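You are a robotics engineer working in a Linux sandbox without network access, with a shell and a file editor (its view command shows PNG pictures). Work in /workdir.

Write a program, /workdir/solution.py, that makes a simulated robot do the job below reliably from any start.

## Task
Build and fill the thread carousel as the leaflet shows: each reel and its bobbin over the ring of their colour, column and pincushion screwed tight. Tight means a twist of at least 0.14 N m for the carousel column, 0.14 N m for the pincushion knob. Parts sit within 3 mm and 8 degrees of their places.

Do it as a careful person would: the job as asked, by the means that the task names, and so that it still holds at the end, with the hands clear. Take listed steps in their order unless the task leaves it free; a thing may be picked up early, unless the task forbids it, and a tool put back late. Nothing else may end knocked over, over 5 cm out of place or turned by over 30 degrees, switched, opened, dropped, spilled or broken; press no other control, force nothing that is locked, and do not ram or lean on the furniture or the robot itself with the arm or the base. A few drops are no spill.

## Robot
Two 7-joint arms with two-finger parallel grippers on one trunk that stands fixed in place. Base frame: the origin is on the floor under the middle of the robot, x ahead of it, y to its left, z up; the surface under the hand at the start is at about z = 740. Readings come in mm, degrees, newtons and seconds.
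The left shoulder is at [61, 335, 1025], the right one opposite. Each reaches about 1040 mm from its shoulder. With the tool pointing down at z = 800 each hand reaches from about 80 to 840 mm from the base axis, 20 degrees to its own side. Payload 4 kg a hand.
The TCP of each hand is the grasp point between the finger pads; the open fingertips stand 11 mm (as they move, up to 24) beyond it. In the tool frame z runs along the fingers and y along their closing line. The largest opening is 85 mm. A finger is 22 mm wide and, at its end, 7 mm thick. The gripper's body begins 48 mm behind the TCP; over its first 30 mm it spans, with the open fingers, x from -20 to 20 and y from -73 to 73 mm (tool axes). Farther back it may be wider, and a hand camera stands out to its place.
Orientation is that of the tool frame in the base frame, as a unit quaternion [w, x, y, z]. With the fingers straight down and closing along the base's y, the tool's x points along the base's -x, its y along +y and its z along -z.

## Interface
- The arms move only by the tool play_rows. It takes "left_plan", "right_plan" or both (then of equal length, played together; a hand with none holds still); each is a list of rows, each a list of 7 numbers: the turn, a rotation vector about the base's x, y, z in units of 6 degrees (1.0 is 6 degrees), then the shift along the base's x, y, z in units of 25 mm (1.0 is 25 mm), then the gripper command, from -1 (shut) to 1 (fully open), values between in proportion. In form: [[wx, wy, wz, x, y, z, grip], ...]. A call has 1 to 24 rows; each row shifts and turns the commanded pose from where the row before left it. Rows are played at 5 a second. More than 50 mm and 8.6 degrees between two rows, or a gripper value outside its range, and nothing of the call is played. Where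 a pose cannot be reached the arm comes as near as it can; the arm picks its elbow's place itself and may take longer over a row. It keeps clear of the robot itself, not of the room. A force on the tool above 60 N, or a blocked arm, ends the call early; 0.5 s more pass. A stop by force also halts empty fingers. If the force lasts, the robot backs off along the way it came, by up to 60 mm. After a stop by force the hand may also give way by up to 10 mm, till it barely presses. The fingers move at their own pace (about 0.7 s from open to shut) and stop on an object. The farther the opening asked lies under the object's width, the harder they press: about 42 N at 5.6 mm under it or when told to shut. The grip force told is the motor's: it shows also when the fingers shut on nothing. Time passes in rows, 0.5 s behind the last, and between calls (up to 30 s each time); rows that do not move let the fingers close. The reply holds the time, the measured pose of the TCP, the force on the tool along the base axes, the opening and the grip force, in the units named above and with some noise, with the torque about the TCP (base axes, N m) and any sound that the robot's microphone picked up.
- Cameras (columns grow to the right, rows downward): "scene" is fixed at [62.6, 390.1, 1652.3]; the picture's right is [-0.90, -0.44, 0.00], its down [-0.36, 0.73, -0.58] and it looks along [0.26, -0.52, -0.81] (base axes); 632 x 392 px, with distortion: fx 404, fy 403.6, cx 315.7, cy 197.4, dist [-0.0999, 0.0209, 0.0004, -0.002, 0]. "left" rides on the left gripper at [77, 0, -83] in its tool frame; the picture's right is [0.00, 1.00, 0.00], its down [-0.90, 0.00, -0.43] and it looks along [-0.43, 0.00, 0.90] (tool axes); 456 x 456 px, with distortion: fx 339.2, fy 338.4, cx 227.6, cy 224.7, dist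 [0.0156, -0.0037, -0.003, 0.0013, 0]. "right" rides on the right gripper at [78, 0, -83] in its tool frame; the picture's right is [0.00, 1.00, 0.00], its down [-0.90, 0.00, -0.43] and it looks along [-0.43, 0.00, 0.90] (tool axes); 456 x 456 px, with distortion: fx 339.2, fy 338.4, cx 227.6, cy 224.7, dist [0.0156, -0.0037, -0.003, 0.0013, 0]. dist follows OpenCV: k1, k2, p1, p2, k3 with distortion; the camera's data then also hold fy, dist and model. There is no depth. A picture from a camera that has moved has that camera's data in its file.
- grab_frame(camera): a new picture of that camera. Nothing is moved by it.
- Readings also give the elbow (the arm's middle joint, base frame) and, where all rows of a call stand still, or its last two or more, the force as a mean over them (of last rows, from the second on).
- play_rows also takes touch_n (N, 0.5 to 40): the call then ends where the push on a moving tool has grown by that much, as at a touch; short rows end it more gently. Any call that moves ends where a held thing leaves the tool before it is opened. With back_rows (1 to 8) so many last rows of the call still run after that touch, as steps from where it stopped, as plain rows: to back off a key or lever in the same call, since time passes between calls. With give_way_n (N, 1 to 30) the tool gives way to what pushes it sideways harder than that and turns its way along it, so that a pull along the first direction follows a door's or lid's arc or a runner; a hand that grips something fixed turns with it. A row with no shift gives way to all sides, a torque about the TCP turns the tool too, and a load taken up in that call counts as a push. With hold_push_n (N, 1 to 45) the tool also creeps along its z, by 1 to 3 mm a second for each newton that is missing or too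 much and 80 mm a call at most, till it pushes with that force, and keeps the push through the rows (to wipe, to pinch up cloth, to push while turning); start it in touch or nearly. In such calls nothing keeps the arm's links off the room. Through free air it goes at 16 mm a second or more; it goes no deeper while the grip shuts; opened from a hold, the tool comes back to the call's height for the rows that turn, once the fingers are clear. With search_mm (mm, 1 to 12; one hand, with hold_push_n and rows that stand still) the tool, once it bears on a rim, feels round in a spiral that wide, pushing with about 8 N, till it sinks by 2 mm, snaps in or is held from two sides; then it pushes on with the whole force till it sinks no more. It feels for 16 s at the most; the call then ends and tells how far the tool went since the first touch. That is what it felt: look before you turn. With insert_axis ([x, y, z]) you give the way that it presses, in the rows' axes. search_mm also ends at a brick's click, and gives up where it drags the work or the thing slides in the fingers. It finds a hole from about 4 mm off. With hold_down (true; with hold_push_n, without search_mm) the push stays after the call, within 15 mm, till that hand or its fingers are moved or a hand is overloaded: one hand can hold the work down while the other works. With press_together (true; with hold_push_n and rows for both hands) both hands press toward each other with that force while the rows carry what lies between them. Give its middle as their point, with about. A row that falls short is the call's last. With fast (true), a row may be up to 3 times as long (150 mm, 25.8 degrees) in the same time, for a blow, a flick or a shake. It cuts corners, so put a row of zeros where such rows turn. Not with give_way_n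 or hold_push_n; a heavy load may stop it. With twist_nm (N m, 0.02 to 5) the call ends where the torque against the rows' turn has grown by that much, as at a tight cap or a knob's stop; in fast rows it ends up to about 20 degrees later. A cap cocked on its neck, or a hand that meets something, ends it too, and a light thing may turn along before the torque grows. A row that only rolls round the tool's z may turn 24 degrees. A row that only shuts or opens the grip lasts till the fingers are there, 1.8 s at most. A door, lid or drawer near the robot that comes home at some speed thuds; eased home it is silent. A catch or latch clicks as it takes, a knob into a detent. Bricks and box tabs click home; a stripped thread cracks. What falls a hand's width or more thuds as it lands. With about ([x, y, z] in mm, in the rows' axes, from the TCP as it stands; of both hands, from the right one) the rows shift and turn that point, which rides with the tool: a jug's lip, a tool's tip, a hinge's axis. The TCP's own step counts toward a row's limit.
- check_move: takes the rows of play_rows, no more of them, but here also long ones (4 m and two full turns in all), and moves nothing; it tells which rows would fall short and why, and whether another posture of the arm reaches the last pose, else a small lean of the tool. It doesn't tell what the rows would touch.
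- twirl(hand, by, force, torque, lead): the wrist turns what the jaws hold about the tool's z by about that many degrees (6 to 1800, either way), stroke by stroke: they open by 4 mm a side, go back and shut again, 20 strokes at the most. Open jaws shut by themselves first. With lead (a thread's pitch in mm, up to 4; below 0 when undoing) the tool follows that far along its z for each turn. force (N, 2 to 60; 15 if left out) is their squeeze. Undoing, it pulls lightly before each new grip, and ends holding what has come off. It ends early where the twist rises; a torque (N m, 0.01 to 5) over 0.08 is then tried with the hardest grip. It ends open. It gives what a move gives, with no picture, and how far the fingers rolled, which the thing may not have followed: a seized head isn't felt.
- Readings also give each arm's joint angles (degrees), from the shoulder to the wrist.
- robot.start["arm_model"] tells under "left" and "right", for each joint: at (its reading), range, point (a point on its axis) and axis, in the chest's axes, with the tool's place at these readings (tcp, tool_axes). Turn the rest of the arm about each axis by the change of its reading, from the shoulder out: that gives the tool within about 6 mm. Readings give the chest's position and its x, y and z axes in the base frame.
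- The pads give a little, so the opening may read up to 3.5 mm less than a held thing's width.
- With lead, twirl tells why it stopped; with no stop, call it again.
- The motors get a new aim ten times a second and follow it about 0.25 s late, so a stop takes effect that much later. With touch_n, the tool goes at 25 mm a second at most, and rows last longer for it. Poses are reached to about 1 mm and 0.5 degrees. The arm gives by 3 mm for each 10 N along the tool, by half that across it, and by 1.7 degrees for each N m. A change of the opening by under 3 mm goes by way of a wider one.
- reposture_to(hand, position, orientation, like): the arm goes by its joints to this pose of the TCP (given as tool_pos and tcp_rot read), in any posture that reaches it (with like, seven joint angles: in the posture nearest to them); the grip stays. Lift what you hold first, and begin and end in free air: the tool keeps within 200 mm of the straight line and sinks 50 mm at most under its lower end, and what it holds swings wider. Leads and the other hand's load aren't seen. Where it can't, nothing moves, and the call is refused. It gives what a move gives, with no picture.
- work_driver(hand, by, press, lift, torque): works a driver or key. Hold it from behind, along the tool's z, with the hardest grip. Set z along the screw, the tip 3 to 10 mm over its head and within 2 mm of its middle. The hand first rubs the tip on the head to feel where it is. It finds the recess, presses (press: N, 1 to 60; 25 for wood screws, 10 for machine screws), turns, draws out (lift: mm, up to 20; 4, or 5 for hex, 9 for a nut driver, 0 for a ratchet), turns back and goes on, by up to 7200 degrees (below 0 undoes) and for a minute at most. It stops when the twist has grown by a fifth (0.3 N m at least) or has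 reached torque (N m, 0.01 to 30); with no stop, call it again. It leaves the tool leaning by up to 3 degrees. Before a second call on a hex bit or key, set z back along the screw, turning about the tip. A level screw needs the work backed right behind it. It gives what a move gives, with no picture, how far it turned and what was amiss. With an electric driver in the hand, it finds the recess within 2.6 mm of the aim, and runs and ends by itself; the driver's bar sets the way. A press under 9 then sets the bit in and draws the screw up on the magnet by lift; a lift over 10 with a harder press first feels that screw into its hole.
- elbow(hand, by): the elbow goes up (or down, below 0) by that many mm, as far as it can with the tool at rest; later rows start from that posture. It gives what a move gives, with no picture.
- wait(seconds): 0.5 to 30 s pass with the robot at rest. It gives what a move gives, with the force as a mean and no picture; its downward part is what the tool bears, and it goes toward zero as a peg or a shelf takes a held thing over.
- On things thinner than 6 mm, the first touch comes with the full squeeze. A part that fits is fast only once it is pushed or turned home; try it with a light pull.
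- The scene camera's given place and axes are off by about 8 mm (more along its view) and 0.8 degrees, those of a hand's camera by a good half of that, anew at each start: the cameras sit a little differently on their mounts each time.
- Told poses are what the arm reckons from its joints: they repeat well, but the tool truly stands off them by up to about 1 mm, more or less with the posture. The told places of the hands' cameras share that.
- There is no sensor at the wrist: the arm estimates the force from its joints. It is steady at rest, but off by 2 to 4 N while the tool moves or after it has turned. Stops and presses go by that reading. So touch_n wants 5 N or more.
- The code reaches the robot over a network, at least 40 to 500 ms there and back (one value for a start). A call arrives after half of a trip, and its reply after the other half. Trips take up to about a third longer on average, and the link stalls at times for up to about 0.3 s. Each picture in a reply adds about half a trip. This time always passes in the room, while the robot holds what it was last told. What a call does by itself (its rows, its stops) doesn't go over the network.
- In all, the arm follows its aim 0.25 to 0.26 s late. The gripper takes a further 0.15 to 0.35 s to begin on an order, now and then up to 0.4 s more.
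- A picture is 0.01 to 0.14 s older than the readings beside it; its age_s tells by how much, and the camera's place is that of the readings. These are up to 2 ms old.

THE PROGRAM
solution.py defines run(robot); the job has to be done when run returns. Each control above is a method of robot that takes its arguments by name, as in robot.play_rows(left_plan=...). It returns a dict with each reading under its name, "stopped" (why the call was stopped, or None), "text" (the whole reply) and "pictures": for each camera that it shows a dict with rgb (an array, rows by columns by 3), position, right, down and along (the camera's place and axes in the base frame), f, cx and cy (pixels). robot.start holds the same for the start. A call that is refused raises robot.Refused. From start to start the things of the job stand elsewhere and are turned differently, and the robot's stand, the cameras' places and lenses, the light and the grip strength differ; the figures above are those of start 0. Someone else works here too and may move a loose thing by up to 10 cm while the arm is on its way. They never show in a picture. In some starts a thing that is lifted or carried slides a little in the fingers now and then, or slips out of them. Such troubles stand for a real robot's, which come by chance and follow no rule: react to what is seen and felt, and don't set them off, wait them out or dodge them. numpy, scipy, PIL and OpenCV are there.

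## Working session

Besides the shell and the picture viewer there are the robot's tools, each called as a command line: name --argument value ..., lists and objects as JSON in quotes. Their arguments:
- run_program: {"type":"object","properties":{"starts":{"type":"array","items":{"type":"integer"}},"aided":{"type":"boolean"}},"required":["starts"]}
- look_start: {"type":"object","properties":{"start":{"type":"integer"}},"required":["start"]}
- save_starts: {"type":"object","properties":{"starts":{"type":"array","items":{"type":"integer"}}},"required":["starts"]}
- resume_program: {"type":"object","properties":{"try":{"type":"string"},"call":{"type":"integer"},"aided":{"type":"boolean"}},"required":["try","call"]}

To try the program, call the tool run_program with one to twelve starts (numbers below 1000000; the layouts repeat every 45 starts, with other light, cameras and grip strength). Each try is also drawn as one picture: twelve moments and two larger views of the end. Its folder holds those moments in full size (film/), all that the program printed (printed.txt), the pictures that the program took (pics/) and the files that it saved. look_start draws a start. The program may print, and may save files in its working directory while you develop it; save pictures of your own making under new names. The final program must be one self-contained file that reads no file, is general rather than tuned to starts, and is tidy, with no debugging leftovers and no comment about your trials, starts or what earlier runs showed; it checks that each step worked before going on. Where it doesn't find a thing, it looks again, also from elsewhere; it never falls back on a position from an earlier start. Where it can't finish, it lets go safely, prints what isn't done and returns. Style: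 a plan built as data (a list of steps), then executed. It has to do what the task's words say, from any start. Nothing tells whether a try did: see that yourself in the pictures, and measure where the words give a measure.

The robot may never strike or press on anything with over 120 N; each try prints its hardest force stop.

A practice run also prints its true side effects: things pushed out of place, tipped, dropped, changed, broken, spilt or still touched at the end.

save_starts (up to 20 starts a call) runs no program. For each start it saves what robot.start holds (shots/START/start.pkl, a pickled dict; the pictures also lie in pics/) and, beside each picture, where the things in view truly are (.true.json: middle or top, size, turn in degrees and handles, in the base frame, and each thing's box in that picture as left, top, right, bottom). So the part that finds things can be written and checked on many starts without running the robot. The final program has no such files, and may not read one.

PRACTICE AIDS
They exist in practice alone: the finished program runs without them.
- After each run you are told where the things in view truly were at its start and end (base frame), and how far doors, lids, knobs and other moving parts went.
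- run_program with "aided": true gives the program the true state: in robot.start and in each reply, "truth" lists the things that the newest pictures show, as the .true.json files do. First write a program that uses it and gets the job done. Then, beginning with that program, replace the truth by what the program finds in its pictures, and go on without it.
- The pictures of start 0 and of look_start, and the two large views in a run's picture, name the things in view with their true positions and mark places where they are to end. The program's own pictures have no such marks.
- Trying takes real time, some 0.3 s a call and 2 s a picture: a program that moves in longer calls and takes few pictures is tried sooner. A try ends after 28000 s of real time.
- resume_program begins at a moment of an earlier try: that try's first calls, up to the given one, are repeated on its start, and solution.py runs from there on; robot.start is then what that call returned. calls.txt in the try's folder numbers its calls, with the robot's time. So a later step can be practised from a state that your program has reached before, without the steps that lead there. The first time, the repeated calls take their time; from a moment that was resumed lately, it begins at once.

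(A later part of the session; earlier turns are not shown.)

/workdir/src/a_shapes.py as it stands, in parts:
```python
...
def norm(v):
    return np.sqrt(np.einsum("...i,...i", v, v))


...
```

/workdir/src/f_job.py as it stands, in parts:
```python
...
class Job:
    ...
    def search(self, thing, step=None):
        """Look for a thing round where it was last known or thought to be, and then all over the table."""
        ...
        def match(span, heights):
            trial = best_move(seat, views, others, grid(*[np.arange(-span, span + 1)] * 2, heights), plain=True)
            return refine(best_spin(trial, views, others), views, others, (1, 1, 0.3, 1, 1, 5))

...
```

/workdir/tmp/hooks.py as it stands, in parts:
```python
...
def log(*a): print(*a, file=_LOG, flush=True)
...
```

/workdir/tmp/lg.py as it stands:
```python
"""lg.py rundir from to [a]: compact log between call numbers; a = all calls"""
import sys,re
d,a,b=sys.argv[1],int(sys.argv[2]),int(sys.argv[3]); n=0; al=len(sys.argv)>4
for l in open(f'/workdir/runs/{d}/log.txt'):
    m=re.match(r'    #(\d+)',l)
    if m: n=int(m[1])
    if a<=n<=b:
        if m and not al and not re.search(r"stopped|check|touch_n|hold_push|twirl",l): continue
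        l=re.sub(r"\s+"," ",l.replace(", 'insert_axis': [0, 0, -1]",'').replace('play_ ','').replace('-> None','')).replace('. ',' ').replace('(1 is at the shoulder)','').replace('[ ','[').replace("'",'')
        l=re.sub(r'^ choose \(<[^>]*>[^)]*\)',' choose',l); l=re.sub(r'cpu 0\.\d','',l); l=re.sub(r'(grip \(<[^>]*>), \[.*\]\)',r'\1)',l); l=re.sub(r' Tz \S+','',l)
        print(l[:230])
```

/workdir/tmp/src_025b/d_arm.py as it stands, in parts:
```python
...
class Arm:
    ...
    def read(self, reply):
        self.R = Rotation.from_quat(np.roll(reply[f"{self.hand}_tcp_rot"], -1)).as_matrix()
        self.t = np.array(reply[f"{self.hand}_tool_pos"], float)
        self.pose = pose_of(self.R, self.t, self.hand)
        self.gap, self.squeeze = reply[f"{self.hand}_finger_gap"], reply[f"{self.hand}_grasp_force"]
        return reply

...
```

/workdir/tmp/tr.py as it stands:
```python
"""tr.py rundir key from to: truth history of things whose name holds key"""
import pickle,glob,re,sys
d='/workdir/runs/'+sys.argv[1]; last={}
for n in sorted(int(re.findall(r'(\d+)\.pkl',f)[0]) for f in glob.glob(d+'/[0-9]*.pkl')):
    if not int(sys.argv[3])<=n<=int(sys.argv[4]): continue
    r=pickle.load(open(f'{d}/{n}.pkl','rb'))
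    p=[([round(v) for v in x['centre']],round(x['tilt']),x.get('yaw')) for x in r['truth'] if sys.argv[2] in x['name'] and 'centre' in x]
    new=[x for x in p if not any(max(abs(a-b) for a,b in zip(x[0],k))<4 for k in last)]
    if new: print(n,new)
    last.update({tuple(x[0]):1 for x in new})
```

```bash
cd /workdir && python3 tmp/lg.py 026_start304 428 485 | grep -vE "choose" | cut -c1-190 | head -42; python3 tmp/v.py runs/026_start304 355:90:228:230 358:90:228:230 408:90:228:230; cp tmp/a.png tmp/b.png; python3 tmp/v.py runs/026_start308 262:90:228:200 265:90:228:200 305:90:228:200; python3 -c "
import cv2,numpy as np
cv2.imwrite('tmp/a.png',np.vstack([cv2.imread('tmp/b.png'),cv2.imread('tmp/a.png')]))"
```

```text
 #430 994s l {touch_n: 6} n9 [564.2, 38.3, 875.6] F [1.6, 0.9, 2.7] g 20.4 44.0 stopped in row 7 (left hand): TOUCH 
 #431 997s l {hold_push_n: 8} n10 [563.8, 39.2, 874.9] F [2.1, 1.5, 7.2] g 20.4 43.8 
 insert (left, blue bobbin, [0.7 -1.1 0 ]) -> False off [0.8 -1.2 14.5]  
 check_load ((v435, v438)) <blue bobbin [-4 -0 30.6] tilt 160.3 s 0.93>[-19.3 0.2 -53.9] ERR [-4.1 -1.4 -1.1] tilt 2/3  
 follow_carousel ((v435, v438), blue bobbin) -> True <peg [549.2 36.5 768.4] tilt 0.1 s 0.64>[0.1 0.1] spin -41.1 cpu 3.3 
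 #440 1016s l {touch_n: 6} n9 [566.6, 38.9, 875.7] F [0.9, 0.8, 2.4] g 20.4 43.8 stopped in row 7 (left hand): TOUCH 
 #441 1018s l {hold_push_n: 8} n10 [566.5, 39.7, 874.8] F [1.4, -0.3, 7.4] g 20.4 43.4 
 insert (left, blue bobbin, [2.6 0 0 ]) -> False off [3.6 -0.7 14.5]  
 check_load ((v445, v448)) <blue bobbin [-4 -0 30.6] tilt 160.3 s 0.93>[-19.3 0.2 -53.9] ERR [-4.3 -0.4 -1.4] tilt 3/2  
 follow_carousel ((v445, v448), blue bobbin) -> True <peg [549.2 36.8 768.4] tilt 0.1 s 0.56>[0.1 0.1] spin -40.9 cpu 2.5 
 #450 1035s l {touch_n: 6} n9 [565.0, 42.1, 875.7] F [0.8, -0.2, 1.6] g 20.4 44.0 stopped in row 7 (left hand): TOUCH 
 #451 1038s l {hold_push_n: 8} n10 [565.2, 41.6, 875.0] F [0.1, -1.1, 7.2] g 20.4 44.1 
 insert (left, blue bobbin, [1.8 1.8 0 ]) -> False off [2.4 1 14.6]  
 check_load ((v455, v458)) <blue bobbin [-4 -0 30.6] tilt 160.3 s 0.93>[-19.3 0.2 -53.9] ERR [-3.7 -0.7 -0.9] tilt 2/2  
 follow_carousel ((v455, v458), blue bobbin) -> True <peg [548.5 36.9 768.4] tilt 0.2 s 0.64>[0.2 0.1] spin -40.4 cpu 2.8 
 #460 1054s l {touch_n: 6} n9 [562.7, 42.3, 875.8] F [1.2, -0.7, 3.8] g 20.4 43.6 stopped in row 7 (left hand): TOUCH 
 #461 1056s l {hold_push_n: 8} n10 [562.9, 43.0, 874.9] F [-0.9, 0.0, 7.5] g 20.4 43.6 
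 insert (left, blue bobbin, [0 2.6 0 ]) -> False off [0.5 2.1 14.6]  
 check_load ((v465, v468)) <blue bobbin [-4 -0 30.6] tilt 160.3 s 0.93>[-19.3 0.2 -53.9] ERR [-4 -1.3 -1.1] tilt 2/2  
 follow_carousel ((v465, v468), blue bobbin) -> True <peg [548.4 37.3 768.4] tilt 0.1 s 0.59>[-0.1 -0.1] spin -40.2 cpu 2.5 
 #470 1072s l {touch_n: 6} n9 [560.4, 41.3, 875.8] F [-0.9, -2.3, 0.4] g 20.4 44.0 stopped in row 7 (left hand): TOUCH 
 #471 1075s l {hold_push_n: 8} n10 [560.0, 41.8, 874.9] F [-1.2, -1.3, 8.0] g 20.4 44.0 
 insert (left, blue bobbin, [-1.8 1.8 0 ]) -> False off [-1.9 0.9 14.5]  
 check_load ((v475, v478)) <blue bobbin [-4 -0 30.6] tilt 160.3 s 0.93>[-19.3 0.2 -53.9] ERR [-4.2 -0.5 -1.1] tilt 2/2  
 follow_carousel ((v475, v478), blue bobbin) -> True <peg [548.2 37.8 768.4] tilt 0.4 s 0.58>[-0.1 0.4] spin -39.8 cpu 2.6 
 #480 1092s l {touch_n: 6} n9 [559.1, 41.7, 857.5] F [0.2, -0.1, 3.3] g 20.4 43.6 
 insert (left, blue bobbin, [-2.6 0 0 ]) -> True off [-2.5 -0.1 -2.9]  
 follow_carousel ((v483), blue bobbin) -> True <peg [548.1 37.5 768.4] tilt 0.4 s 0.58>[-0.1 0.4] spin -39.8 cpu 1.7 
 is_seated (left, <blue bobbin [548.7 37.6 832.9] tilt 0.1 s 0.88>, blue bobbin) -> True ERR [-1.3 0.6 -0.4] tilt 0/0 cpu 1.9 
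== red bobbin after call 483 at 1094s 
```

View /workdir/tmp/a.png

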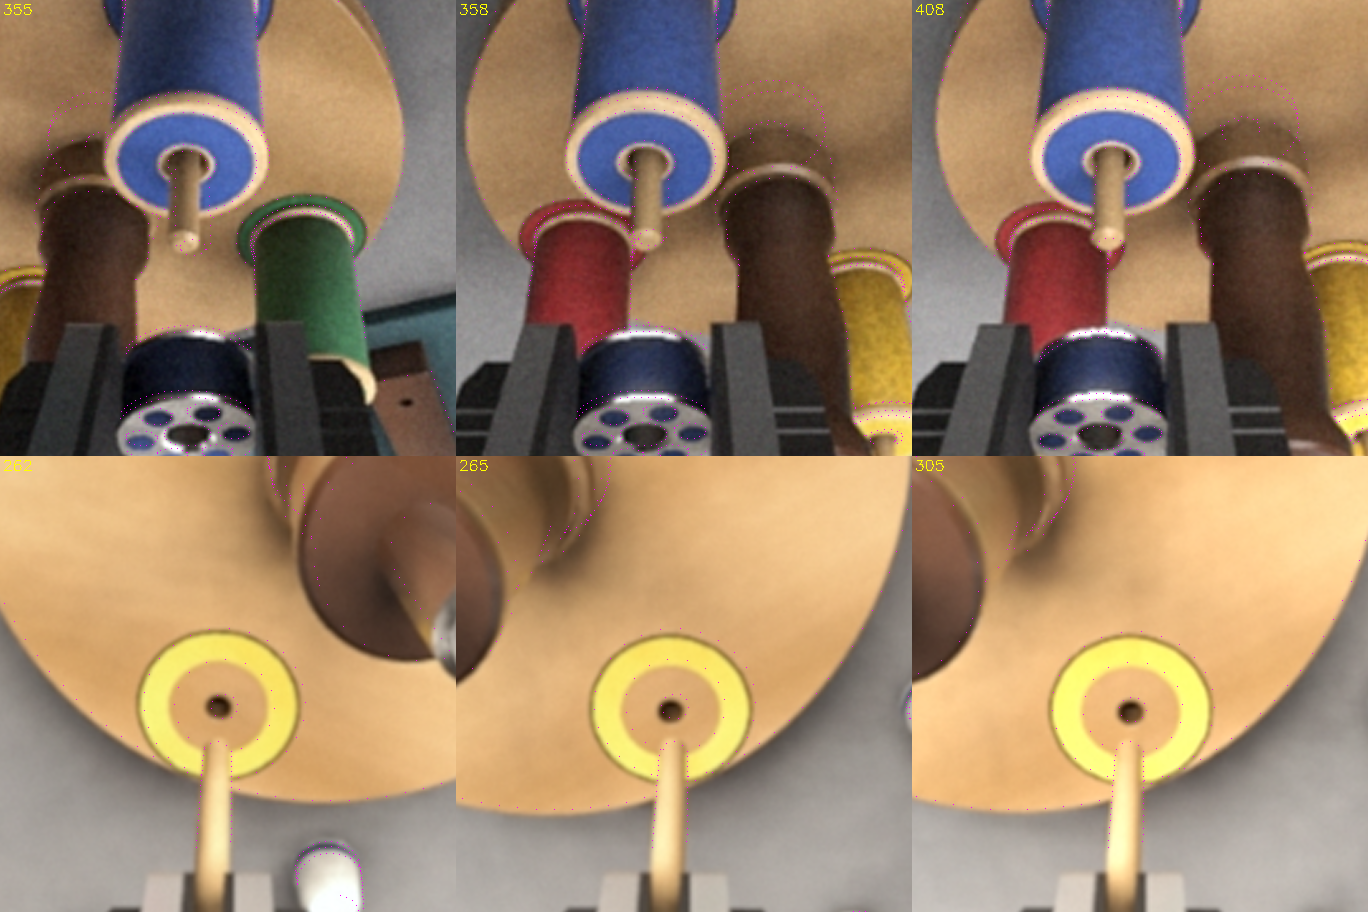

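```bash
cd /workdir && cat > tmp/t40.py <<'E'
import glob,re,collections,numpy as np
np.set_printoptions(suppress=True,precision=1)
N=collections.defaultdict(list); OFF=collections.defaultdict(list)
for d in sorted(glob.glob('/workdir/runs/02[3-9]_start*')):
    try: L=open(d+'/log.txt').read().split('\n')
    except: continue
    load=None;k=0
    for l in L:
        m=re.match(r'  grip .*-> None <([a-z ]+) \[([^\]]*)\] tilt (\S+) s (\S+)>',l)
        if m: load=np.array(m[2].split(),float); tl=float(m[3]); k=0
        m=re.match(r'  check_load .*\((v[^)]*)\)\) -> None <([a-z ]+) \[([^\]]*)\] tilt (\S+) s (\S+)>\[[^\]]*\](.*) cpu',l)
        if m:
            t=np.array(m[3].split(),float)
            e=re.search(r'ERR \[([^\]]*)\]',m[6]); e=e and np.array(e[1].split(),float)
            if abs(t-load).max()>.05: print(d[-12:].replace('_start','/'),m[1],m[2],'was',load,tl,'shift',t-load,'%.0f'%(float(m[4])-tl),'s',m[5],m[6])
            elif e is not None and k==0 and np.linalg.norm(e)>3: print('   MISSED',d[-12:].replace('_start','/'),m[1],m[2],load,tl,m[6])
            load=t; tl=float(m[4])
        m=re.match(r'  insert \((\w+), ([a-z ]+), \[([^\]]*)\]\) -> (\w+) off \[([^\]]*)\]',l)
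        if m:
            k+=1; kind=m[2] if 'tier' in m[2] else m[2].split()[-1]
            if kind=='peg' and m[4]=='False': OFF[m[1]].append(np.array(m[5].split(),float)-np.array(m[3].split(),float))
            if m[4]=='True' or k==16: N[kind].append(k)
for k,v in N.items(): print(k,sorted(collections.Counter(v).items()))
for h,v in OFF.items(): print(h,np.median(v,0),np.std(v,0))
E
python3 tmp/t40.py
```

```text
023/181 v100, v103 column was [ 0.1 -0.  86.6] 179.9 shift [ 1.7 -1.3 -2.5] -1 s 0.87  ERR [ 1.4 -0.2  1.1] tilt 1/1
023/181 v609 knob was [-2.  -0.  36.2] 173.1 shift [ 6.5 -0.5 -0.5] -12 s 0.77 
023/183 v486 knob was [ 1.9  0.  32.8] 173.1 shift [-6.4 -0.   1.4] -11 s 0.99 
023/192 v395 column was [38.9 -0.  72. ] 139.6 shift [ 22.4  -0.2 -30.8] -29 s 0.51 
023/192 v419 column was [40.1 -0.  65.2] 139.8 shift [ 23.6   0.8 -30.6] -27 s 0.55 
023/196 v51 washer was [10.6  0.  24. ] 130.0 shift [-4.2 -0.1  9.1] -7 s 1.05  ERR [ 0.7 -2.8 -9.6] tilt 97/89
   MISSED 023/196 v71 washer [ 3.1 -0.  22.1] 90.1  ERR [-0.6  2.3 -3.7] tilt 90/89
   MISSED 023/196 v90 washer [ 3.9 -0.  21.2] 90.0  ERR [-0.6  1.8 -5. ] tilt 90/90
   MISSED 023/196 v109 washer [ 4.1 -0.  20.9] 89.8  ERR [-0.2  2.2 -4.5] tilt 90/90
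   MISSED 023/196 v128 washer [ 3.2  0.  21. ] 89.9  ERR [ 0.4  1.6 -3.6] tilt 90/90
   MISSED 023/196 v147 washer [ 3.3 -0.  21.2] 90.1  ERR [ 0.1  2.5 -4.5] tilt 90/90
   MISSED 023/196 v166 washer [ 3.3 -0.  21.2] 89.9  ERR [-0.7  1.8 -3.1] tilt 90/90
   MISSED 023/196 v185 washer [ 3.9  0.  20.9] 90.4  ERR [-0.3  1.3 -3. ] tilt 90/90
   MISSED 023/196 v204 washer [ 3.5  0.  21.3] 89.8  ERR [ 0.1  2.7 -3.2] tilt 90/90
023/211 v99, v102 column was [-0.9  0.  86.9] 180.0 shift [ 1.6 -0.2 -3.1] -1 s 0.95 
023/215 v526, v529 thimble was [ 6.7 -0.  28.7] 173.0 shift [-6.2  0.  -2.8] -18 s 0.55 
023/215 v544, v547 thimble was [ 0.5 -0.  25.9] 155.1 shift [ 1.8  0.3 -5.7] -8 s 0.73 
023/215 v562, v565 thimble was [ 2.3  0.3 20.2] 146.9 shift [ 1.9  0.  -4. ] -2 s 0.82 
023/215 v571, v574 thimble was [ 4.2  0.3 16.2] 144.7 shift [-3.8 -0.1 -0.5] -8 s 0.60 
   MISSED 025/233 v67, v70 washer [-4.1 -0.  25.3] 179.9  ERR [-2.9 -1.5  0.4] tilt 0/1
025/233 v89, v92 washer was [-4.1 -0.  25.3] 179.9 shift [ 5.2  0.1 -3.3] -5 s 0.76  ERR [1.2 2.6 3.2] tilt 5/1
025/233 v832 yellow bobbin was [ 3.1  0.  24.7] 158.1 shift [-4.3  0.1 -3. ] -20 s 0.85  ERR [1.2 2.7 0.7] tilt 20/175
025/233 v839 yellow bobbin was [-1.2  0.1 21.7] 138.3 shift [-2.2  0.   4.5] 3 s 1.06  ERR [ 1.9  3.6 -3.7] tilt 17/175
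025/233 v971 knob was [12.4 -0.  26.1] 106.1 shift [-3.5  0.4  4.2] -1 s 0.83 
   MISSED 025/240 v106 large tier [ 0.5  0.  40.3] 179.9  ERR [-1.6  1.5 -2.3] tilt 1/1
025/240 v1496, v1499 blue bobbin was [ 0.2 -0.  25.2] 179.7 shift [-8.7  0.1  0.3] -2 s 1.03  ERR [-0.9  0.6 -0.1] tilt 2/0
025/240 v1809 blue bobbin was [-2.9 -0.  29.3] 158.0 shift [-2.4 -0.1  0.9] -7 s 1.03  ERR [-2.4  0.5 -2. ] tilt 8/0
025/243 v181, v184 peg was [-0.6 -0.  81.6] 179.9 shift [-6.1  0.2 -2.8] -3 s 0.82  ERR [0.4 1.7 3.2] tilt 3/1
   MISSED 025/243 v649 green reel [-3.3 -0.  30.9] 140.0  ERR [ 1.8  2.9 -1.3] tilt 0/0
   MISSED 025/247 v1152 yellow reel [-49.4   0.   48.7] 121.8  ERR [-1.4 -2.4  1.8] tilt 0/180
025/247 v1951, v1954 red bobbin was [-7.8 -0.  29.2] 173.0 shift [-0.7  0.1  3.8] -26 s 0.54  ERR [-4.9  1.7 -4. ] tilt 27/131
025/247 v1961, v1964 red bobbin was [-8.5  0.1 33. ] 146.5 shift [ 7.6 -0.2 -7. ] -22 s 0.89  ERR [-0.3 -2.2  0.7] tilt 48/132
025/252 v358 green reel was [-9.1 -0.  27.4] 140.1 shift [-10.7   0.    3.2] -4 s 0.64  ERR [-2.7 -1.9 -9.7] tilt 4/1
025/252 v624, v627 yellow bobbin was [-0.5 -0.  26.3] 179.9 shift [-1.2  0.  -2.9] -1 s 0.70  ERR [-2.7 -0.5 -2.2] tilt 1/0
025/252 v836, v839 thimble was [ 3.9  0.  28.3] 172.9 shift [-0.2 -0.1 -5.3] -28 s 0.80 
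025/252 v856, v859 thimble was [ 3.7 -0.1 23. ] 145.3 shift [-2.5 -0.1  3.4] 3 s 0.84 
   MISSED 026/271 v578, v581 yellow bobbin [-2.6 -0.  29.3] 166.0  ERR [ 0.4  1.4 -3.7] tilt 0/1
026/300 v99, v102 column was [ 0.6  0.  86.2] 179.6 shift [ 2.3  0.1 -4. ] 0 s 0.89 
026/304 v355, v358 blue bobbin was [-1. -0. 28.] 158.1 shift [-3.   0.   2.6] 2 s 0.93  ERR [-3.  -0.2 -1.1] tilt 3/3
026/308 v302, v305 peg was [-0.4 -0.  85.2] 179.9 shift [-5.3 -0.3 -7.6] -5 s 0.88  ERR [-2.7  3.2  6.8] tilt 5/0
026/308 v549, v552 red reel was [-0.3 -0.  57.3] 180.0 shift [ 1.2  0.3 -3. ] -1 s 1.02  ERR [-1.2 -0.6  0.1] tilt 1/0
washer [(1, 33), (3, 1)]
large tier [(1, 36)]
column [(1, 31)]
peg [(1, 101), (2, 16), (3, 3), (4, 2), (5, 1), (6, 2), (7, 1), (11, 1), (12, 1), (13, 1), (16, 3)]
reel [(1, 121)]
bobbin [(1, 122), (2, 3), (6, 1), (13, 1)]
small tier [(1, 28)]
knob [(1, 25), (2, 2), (5, 1)]
thimble [(1, 87), (3, 1)]
right [0.9 0.9 9.1] [0.9 0.6 5. ]
left [ 1.4 -0.4 17.4] [0.6 0.4 4.9]
```

```bash
cd /workdir && cat > tmp/t41.py <<'E'
import glob,re,collections,numpy as np
np.set_printoptions(suppress=True,precision=1,linewidth=200)
S=collections.defaultdict(list)
for d in sorted(glob.glob('/workdir/runs/02[3-9]_start*')):
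    try: L=open(d+'/log.txt').read().split('\n')
    except: continue
    calls=[]
    for l in L:
        m=re.match(r'    #\d+ \S+ play_ (\w) (.*?) n\d+ \[([^\]]*)\]',l)
        if m: calls.append((m[2],np.array(m[3].split(','),float)))
        if l.startswith('  follow_car'): calls=[]
        m=re.match(r'  insert \((\w+), ([a-z ]+), \[([^\]]*)\]\) -> (\w+) off \[([^\]]*)\]',l)
        if m and 'peg' in m[2] and len(calls)>1:
            off,aim=np.array(m[5].split(),float),np.array(m[3].split(),float); goal=calls[-1][1]-off+aim
            i=[k for k,c in enumerate(calls) if "'touch_n': 6" in c[0]]
            if not i or i[-1]==0: continue
            i=i[-1]
            if np.linalg.norm(aim)<.01: S[m[1],m[4]].append(np.r_[(calls[i-1][1]-goal),calls[i][1]-goal,calls[-1][1]-goal,goal[:2]])
for k,v in S.items(): v=np.array(v); print(k,len(v),'\n  median',np.median(v,0),'\n  sd',v.std(0))
print(np.array(S['right','False'])[:24])
E
python3 tmp/t41.py
```

```text
('left', 'True') 32 
  median [  0.1   0.   22.5   0.1   0.1  -1.8   0.2   0.   -1.9 546.6 137.7] 
  sd [ 0.6  0.5  0.5  0.5  0.5  3.8  0.6  0.5  0.6 92.9 80.6]
('right', 'True') 85 
  median [ -0.1  -0.1  22.4   0.1   0.3  -1.9   0.1   0.3  -2.2 491.5  32.8] 
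  sd [ 0.5  0.6  0.5  0.5  0.6  4.   0.6  0.6  0.6 80.8 70.1]
('right', 'False') 49 
  median [  0.3   0.1  22.4   0.9   0.5   9.1   1.1   0.7   8.6 525.8  19.6] 
  sd [  0.5   0.6   0.5   0.7   0.6   1.6   0.8   0.6   1.6  90.2 101.8]
('left', 'False') 7 
  median [  0.5  -0.2  22.8   0.1  -0.5  10.1   0.7  -0.6   9.7 484.8 195.5] 
  sd [ 0.3  0.6  0.6  0.6  0.5  5.   0.6  0.3  5.  78.6 59. ]
[[  0.4  -0.1  21.9   2.4   0.9   9.2   2.    0.8   8.7 622.7  45.1]
 [  0.    0.9  23.3   0.3   0.3  12.8   0.5   0.3  12.4 623.7  46. ]
 [  0.7   0.1  22.9   0.1   0.5  13.    1.1   0.5  12.4 622.6  46.6]
 [  1.3   0.3  21.8   1.8   1.4  13.1   1.7   1.3  12.6 622.6  46. ]
 [ -0.3  -0.4  21.9   0.2   1.4   8.8   0.2   1.4   8.3 402.1   6.3]
 [  0.3  -0.6  22.8   0.8   0.9   9.2   1.8   1.5   8.6 474.7 -41.3]
 [  0.9  -1.1  22.4   1.4  -0.7   9.2   1.6   0.1   8.9 475.2 -40.1]
 [ -0.2  -0.4  22.2   1.    1.6   7.6   1.2   1.5   7.1 573.7 -63.2]
 [  0.1   0.3  21.7   1.3   0.4   9.1   1.4   1.2   8.6 440.6  56.5]
 [ -0.4   0.   22.9   0.6   0.5  10.8   0.8   0.3  10.4 592.8 186.1]
 [  0.2  -0.2  23.    2.2  -0.3  11.7   3.2  -0.1  10.3 593.8 187.4]
 [  0.    0.1  22.2   0.8  -0.1  12.1   1.1   0.1  11.4 592.  186.5]
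 [  0.2  -0.1  22.4   0.   -1.1  12.    0.1  -1.   11.5 592.3 186.8]
 [  0.2   0.2  23.6   1.6   0.6  11.7   1.8   1.   10.8 592.8 193.1]
 [ -0.7   1.4  22.1   1.7   0.4  11.5   1.1   0.9  10.7 593.2 193. ]
 [  0.6   0.7  22.4   1.4   1.3   8.1   1.    1.3   7.5 312.6 -30.4]
 [  0.8  -0.3  21.7   0.8   0.8   9.1   1.1   1.    8.3 377.6 -87.2]
 [  0.9   0.   21.9   0.1   0.3   8.5   0.    0.4   8.1 408.  -33. ]
 [  0.3  -0.7  22.    0.    1.1   8.3  -0.1   1.3   7.9 408.3 -33.1]
 [  0.6  -1.2  22.2   1.1   0.9   8.9   2.1   1.    8.3 471.9 -91.8]
 [  0.7  -0.1  21.5   1.5   0.4   7.8   2.1   0.3   7.3 598.3  63. ]
 [  1.2   1.1  23.3   0.9  -0.1   7.9   1.4   0.2   7.1 599.1  63.2]
 [  0.6   0.5  22.9  -0.4   0.2   8.7  -0.4   0.7   8.2 554.6  19.6]
 [  0.2   0.5  22.2   0.6   1.2   8.9   0.4   2.2   8.3 553.6  19.4]]
```

```bash
cd /workdir && python3 tmp/lg.py 026_start274 527 570 | cut -c1-200 | head -16; python3 tmp/tr.py 026_start274 thimble 527 570 | cut -c1-200; echo; python3 tmp/lg.py 026_start313 468 540 | grep -v "follow_car" | cut -c1-170 | head -40
```

```text
 update (<thimble [408.8 -362.2 740 ] tilt 0.0 s 0.95>, second thimble, (v531), 18)  
 choose -> ([right cost 2.6 pick [410.5 -368.5 767.4 6.8 1.8 -75 ] 0.6 place [470.8 51.9 905.3 -6.1 -3.5 120 ] 1.0], True)  
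 update (<thimble [408.7 -362.3 740 ] tilt 0.0 s 0.97>, second thimble, (v531, v534), 5)  
 choose -> ([right cost 2.2 pick [410.4 -368.7 767.4 6.8 1.8 -75 ] 0.2 place [470.8 51.9 905.3 -6.1 -3.5 120 ] 1.0], True)  
 #537 1502s r {touch_n: 7} n6 [410.3, -368.7, 767.2] F [-1.0, 0.8, -2.3] g 27.3 0.2 
 ! grip (<thimble [408.7 -362.3 740 ] tilt 0.0 s 0.97>) Mishap(the fingers missed the thimble) 
 recover (<thimble [408.7 -362.3 740 ] tilt 0.0 s 0.97>)  
 choose -> ([right cost 2.6 pick [410.4 -368.7 767.4 6.8 1.8 -75 ] 0.6 place [470.8 51.9 905.3 -6.1 -3.5 120 ] 1.0], True)  
 ! update (<thimble [408.7 -362.3 740 ] tilt 0.0 s 0.97>, second thimble, (v547), 18) Mishap(the thimble is not where it was) 
 recover (<thimble [408.7 -362.3 740 ] tilt 0.0 s 0.97>)  
 best_match (<thimble [408.7 -362.3 740 ] tilt 0.0 s 0.97>, second thimble, (v552, v555)) -> (0.8082066316677033, <thimble [496.8 -381.1 740 ] tilt 0.0 s 0.81>) cpu 5.0 
 search (<thimble [496.8 -381.1 740 ] tilt 0.0 s 0.81>, second thimble) cpu 5.2 
 choose -> ([right cost 2.3 pick [503.1 -379.4 767.4 -1.8 6.8 15 ] 0.4 place [470.8 51.9 905.3 -6.1 -3.5 120 ] 1.0], True)  
 update (<thimble [497.5 -381.6 740 ] tilt 0.0 s 0.84>, second thimble, (v558), 18)  
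 choose -> ([right cost 2.4 pick [504.1 -381.6 767.4 -0 7 -0 ] 0.4 place [470.8 51.9 905.3 -6.1 -3.5 120 ] 1.0], True) cpu 1.1 
 update (<thimble [497.1 -381.4 740 ] tilt 0.0 s 0.89>, second thimble, (v558, v561), 5)  

 update (<knob [557.9 242.6 747.2] tilt 0.0 s 1.00>, knob, (v472), 18)  
 choose -> ([left cost 0.6 pick [557.9 242.6 776.7 -0 -0 45 ] 0.2 place [526.5 81.9 931.9 0 -0 45 ] 0.3], True)  
 update (<knob [557.8 242.7 747.2] tilt 0.0 s 1.05>, knob, (v472, v475), 5)  
 choose -> ([left cost 0.5 pick [557.8 242.7 776.7 -0 0 45 ] 0.1 place [526.5 81.9 931.9 0 -0 45 ] 0.2], True)  
 #478 1025s l {touch_n: 7} n8 [557.6, 242.5, 775.8] F [1.7, 1.2, 2.1] g 48.5 0.1 
 grip (<knob [557.8 242.7 747.2] tilt 0.0 s 1.05>) <knob [-0.1 0 29 ] tilt 179.6 s 1.05>  
 #480 1028s l {touch_n: 14} n5 [557.6, 242.6, 796.5] F [-1.2, 0.2, -0.2] g 40.0 30.5 
 check_load ((v483, v486)) <knob [-0.1 0 29 ] tilt 179.6 s 1.05>[0.4 -0 -57.3]  
 #488 1045s l {touch_n: 6} n7 [527.7, 81.8, 941.5] F [-1.9, -1.3, 0.8] g 40.0 30.9 stopped in row 6 (left hand): TOUCH 
 #489 1048s l {hold_push_n: 8} n10 [528.1, 81.5, 941.4] F [-2.9, -0.3, 7.8] g 40.0 30.8 
 insert (left, knob, [0 0 0.]) -> False off [1.3 -0.3 10 ]  
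 check_load ((v493, v496)) <knob [-0.1 0 29 ] tilt 179.6 s 1.05>[0.4 -0 -57.3]  
 #498 1065s l {touch_n: 6} n7 [527.3, 81.3, 941.4] F [0.2, 0.0, 1.0] g 40.0 31.1 stopped in row 6 (left hand): TOUCH 
 #499 1068s l {hold_push_n: 8} n10 [527.4, 81.1, 941.3] F [0.2, 0.6, 6.7] g 40.0 30.9 
 insert (left, knob, [0 0 0.]) -> False off [0.9 -0.4 9.9]  
 check_load ((v503, v506)) <knob [-0.1 0 29 ] tilt 179.6 s 1.05>[0.4 -0 -57.3]  
 #508 1088s l {touch_n: 6} n7 [528.1, 81.3, 941.3] F [-0.4, 0.8, -0.3] g 40.0 30.6 stopped in row 6 (left hand): TOUCH 
 #509 1091s l {hold_push_n: 8} n10 [528.8, 80.9, 940.8] F [-1.4, 1.6, 7.2] g 40.0 30.2 
 insert (left, knob, [1.3 0 0 ]) -> False off [2.5 -0.6 9.4]  
 check_load ((v513, v516)) <knob [-0.1 0 29 ] tilt 179.6 s 1.05>[0.4 -0 -57.3]  
 #518 1106s l {touch_n: 6} n7 [527.9, 82.5, 941.1] F [-0.1, 1.3, 0.4] g 40.0 30.7 stopped in row 6 (left hand): TOUCH 
 #519 1109s l {hold_push_n: 8} n10 [528.1, 82.2, 941.0] F [0.0, 1.7, 7.6] g 40.0 31.2 
 insert (left, knob, [0.7 1.1 0 ]) -> False off [1.6 0.8 9.6]  
 check_load ((v523, v526)) <knob [-0.1 0 29 ] tilt 179.6 s 1.05>[0.4 -0 -57.3]  
 #528 1124s l {touch_n: 6} n7 [525.2, 80.6, 936.8] F [0.6, -3.6, 0.2] g 40.0 30.8 stopped in row 7 (left hand): TOUCH 
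 insert (left, knob, [-0.6 1.1 0 ]) -> True off [-1.4 -0.9 5.4]  
 #529 1126s l {hold_push_n: 5} n4 [525.2, 80.6, 936.8] F [-0.4, -4.3, 4.7] g 40.0 31.2 
 #530 1129s l {hold_push_n: 5} n9 [524.8, 82.3, 936.2] F [-0.4, 0.4, 4.7] g 40.0 31.3 
 #531 1131s l {touch_n: 14} n5 [525.7, 82.5, 936.6] F [-0.9, -0.8, -11.8] g 40.0 30.6 
 #532 1133s l {hold_push_n: 2} n4 [525.2, 82.4, 936.3] F [-6.1, 2.8, 4.5] g 40.0 30.6 
 catch_thread (left) -> True  
 #533 1201s twirl l {by: 1800, force: 25, torque: 0.28, lead: 1.25} n0 [527.3, 82.5, 934.2] F [-3.8, -2.7, -5.0] g 58.8 0.1 [fingers rolled: 910.0, strokes: 6] 
 #534 1265s twirl l {by: 1800, force: 25, torque: 0.28, lead: 1.25} n0 [528.2, 82.9, 933.0] F [-3.7, -3.3, -2.7] g 58.8 0.0 [fingers rolled: 720.0, strokes: 5] 
 #535 1322s twirl l {by: 1800, force: 25, torque: 0.28, lead: 1.25} n0 [528.2, 83.0, 932.9] F [-2.4, -2.0, -1.7] g 59.5 0.1 the twist at the wrist rose to the torque aske
 #536 1335s twirl l {by: 1800, force: 25, torque: 0.28, lead: 1.25} n0 [528.1, 83.3, 933.2] F [-2.2, -1.6, -0.8] g 58.8 0.0 the twist at the wrist rose to the torque aske
 screw (left, knob) -> True  
 is_seated (left, <knob [527.9 82.8 902.5] tilt 0.4 s 0.92>, knob) -> True cpu 2.2 
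== first thimble after call 539 at 1339s 
 choose -> ([left cost 2.0 pick [392.2 47.3 767.4 -1.8 -6.8 -15 ] 0.6 place [517.3 120.9 905 -6.8 -1.8 -75 ] 0.4], True) cpu 2.4 
```

```bash
cd /workdir && cp -r src tmp/src_026 && grep -n "\.rgb\|\.paints" src/*.py | cut -c1-170
```

```text
src/b_vision.py:27:        self.rgb = picture["rgb"].astype(np.float32)
src/b_vision.py:35:        dx, dy = (cv2.Scharr(self.rgb, -1, a, 1 - a) / 32 for a in (1, 0))
src/b_vision.py:37:        floor = 12 + 0.003 * cv2.blur(self.rgb.max(2), (9, 9)) ** 2
src/b_vision.py:39:        self.paints, self.load = {}, None
src/b_vision.py:54:        glare = ramp(self.rgb[..., 1], 220, 245)
src/b_vision.py:55:        rgb = (self.rgb / (white + glare[..., None] * (1 - white))).astype(np.float32)
src/b_vision.py:72:        paints["pale"] = np.maximum(paints["wood"], ramp(self.rgb[..., 0], 235, 248) * ramp(least, 170, 200))
src/b_vision.py:74:        self.paints = {name: image.astype(np.float32) for name, image in paints.items()}
src/b_vision.py:98:        shown = (u > 3) & (v > 3) & (u < self.rgb.shape[1] - 4) & (v < self.rgb.shape[0] - 4)
src/b_vision.py:128:        profile = sample(self.rgb, np.stack([lines - side, lines, lines + side])).mean(0)
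src/b_vision.py:189:    colours = np.vstack([view.rgb[:230:4, ::4].reshape(-1, 3) for view in views])
src/b_vision.py:191:    white = np.mean([view.rgb[390:430, np.r_[:30, -30:0]].mean((0, 1)) for view in views], 0)
src/b_vision.py:239:        image = view.paints[thing.colour if paint in ("own", "face") else paint]
src/b_vision.py:245:    spill = sample(view.paints[thing.colour or thing.shape.paint], rim + shifts).mean(1)
src/c_bench.py:120:            total[cells] += sample(view.paints[paint], view.project(self.points[cells]))
src/c_bench.py:158:            paper, ground = (sample(view.rgb, view.project(points[shown] + d * facing)).min(1) + 5 for d in (-2, 4))
```

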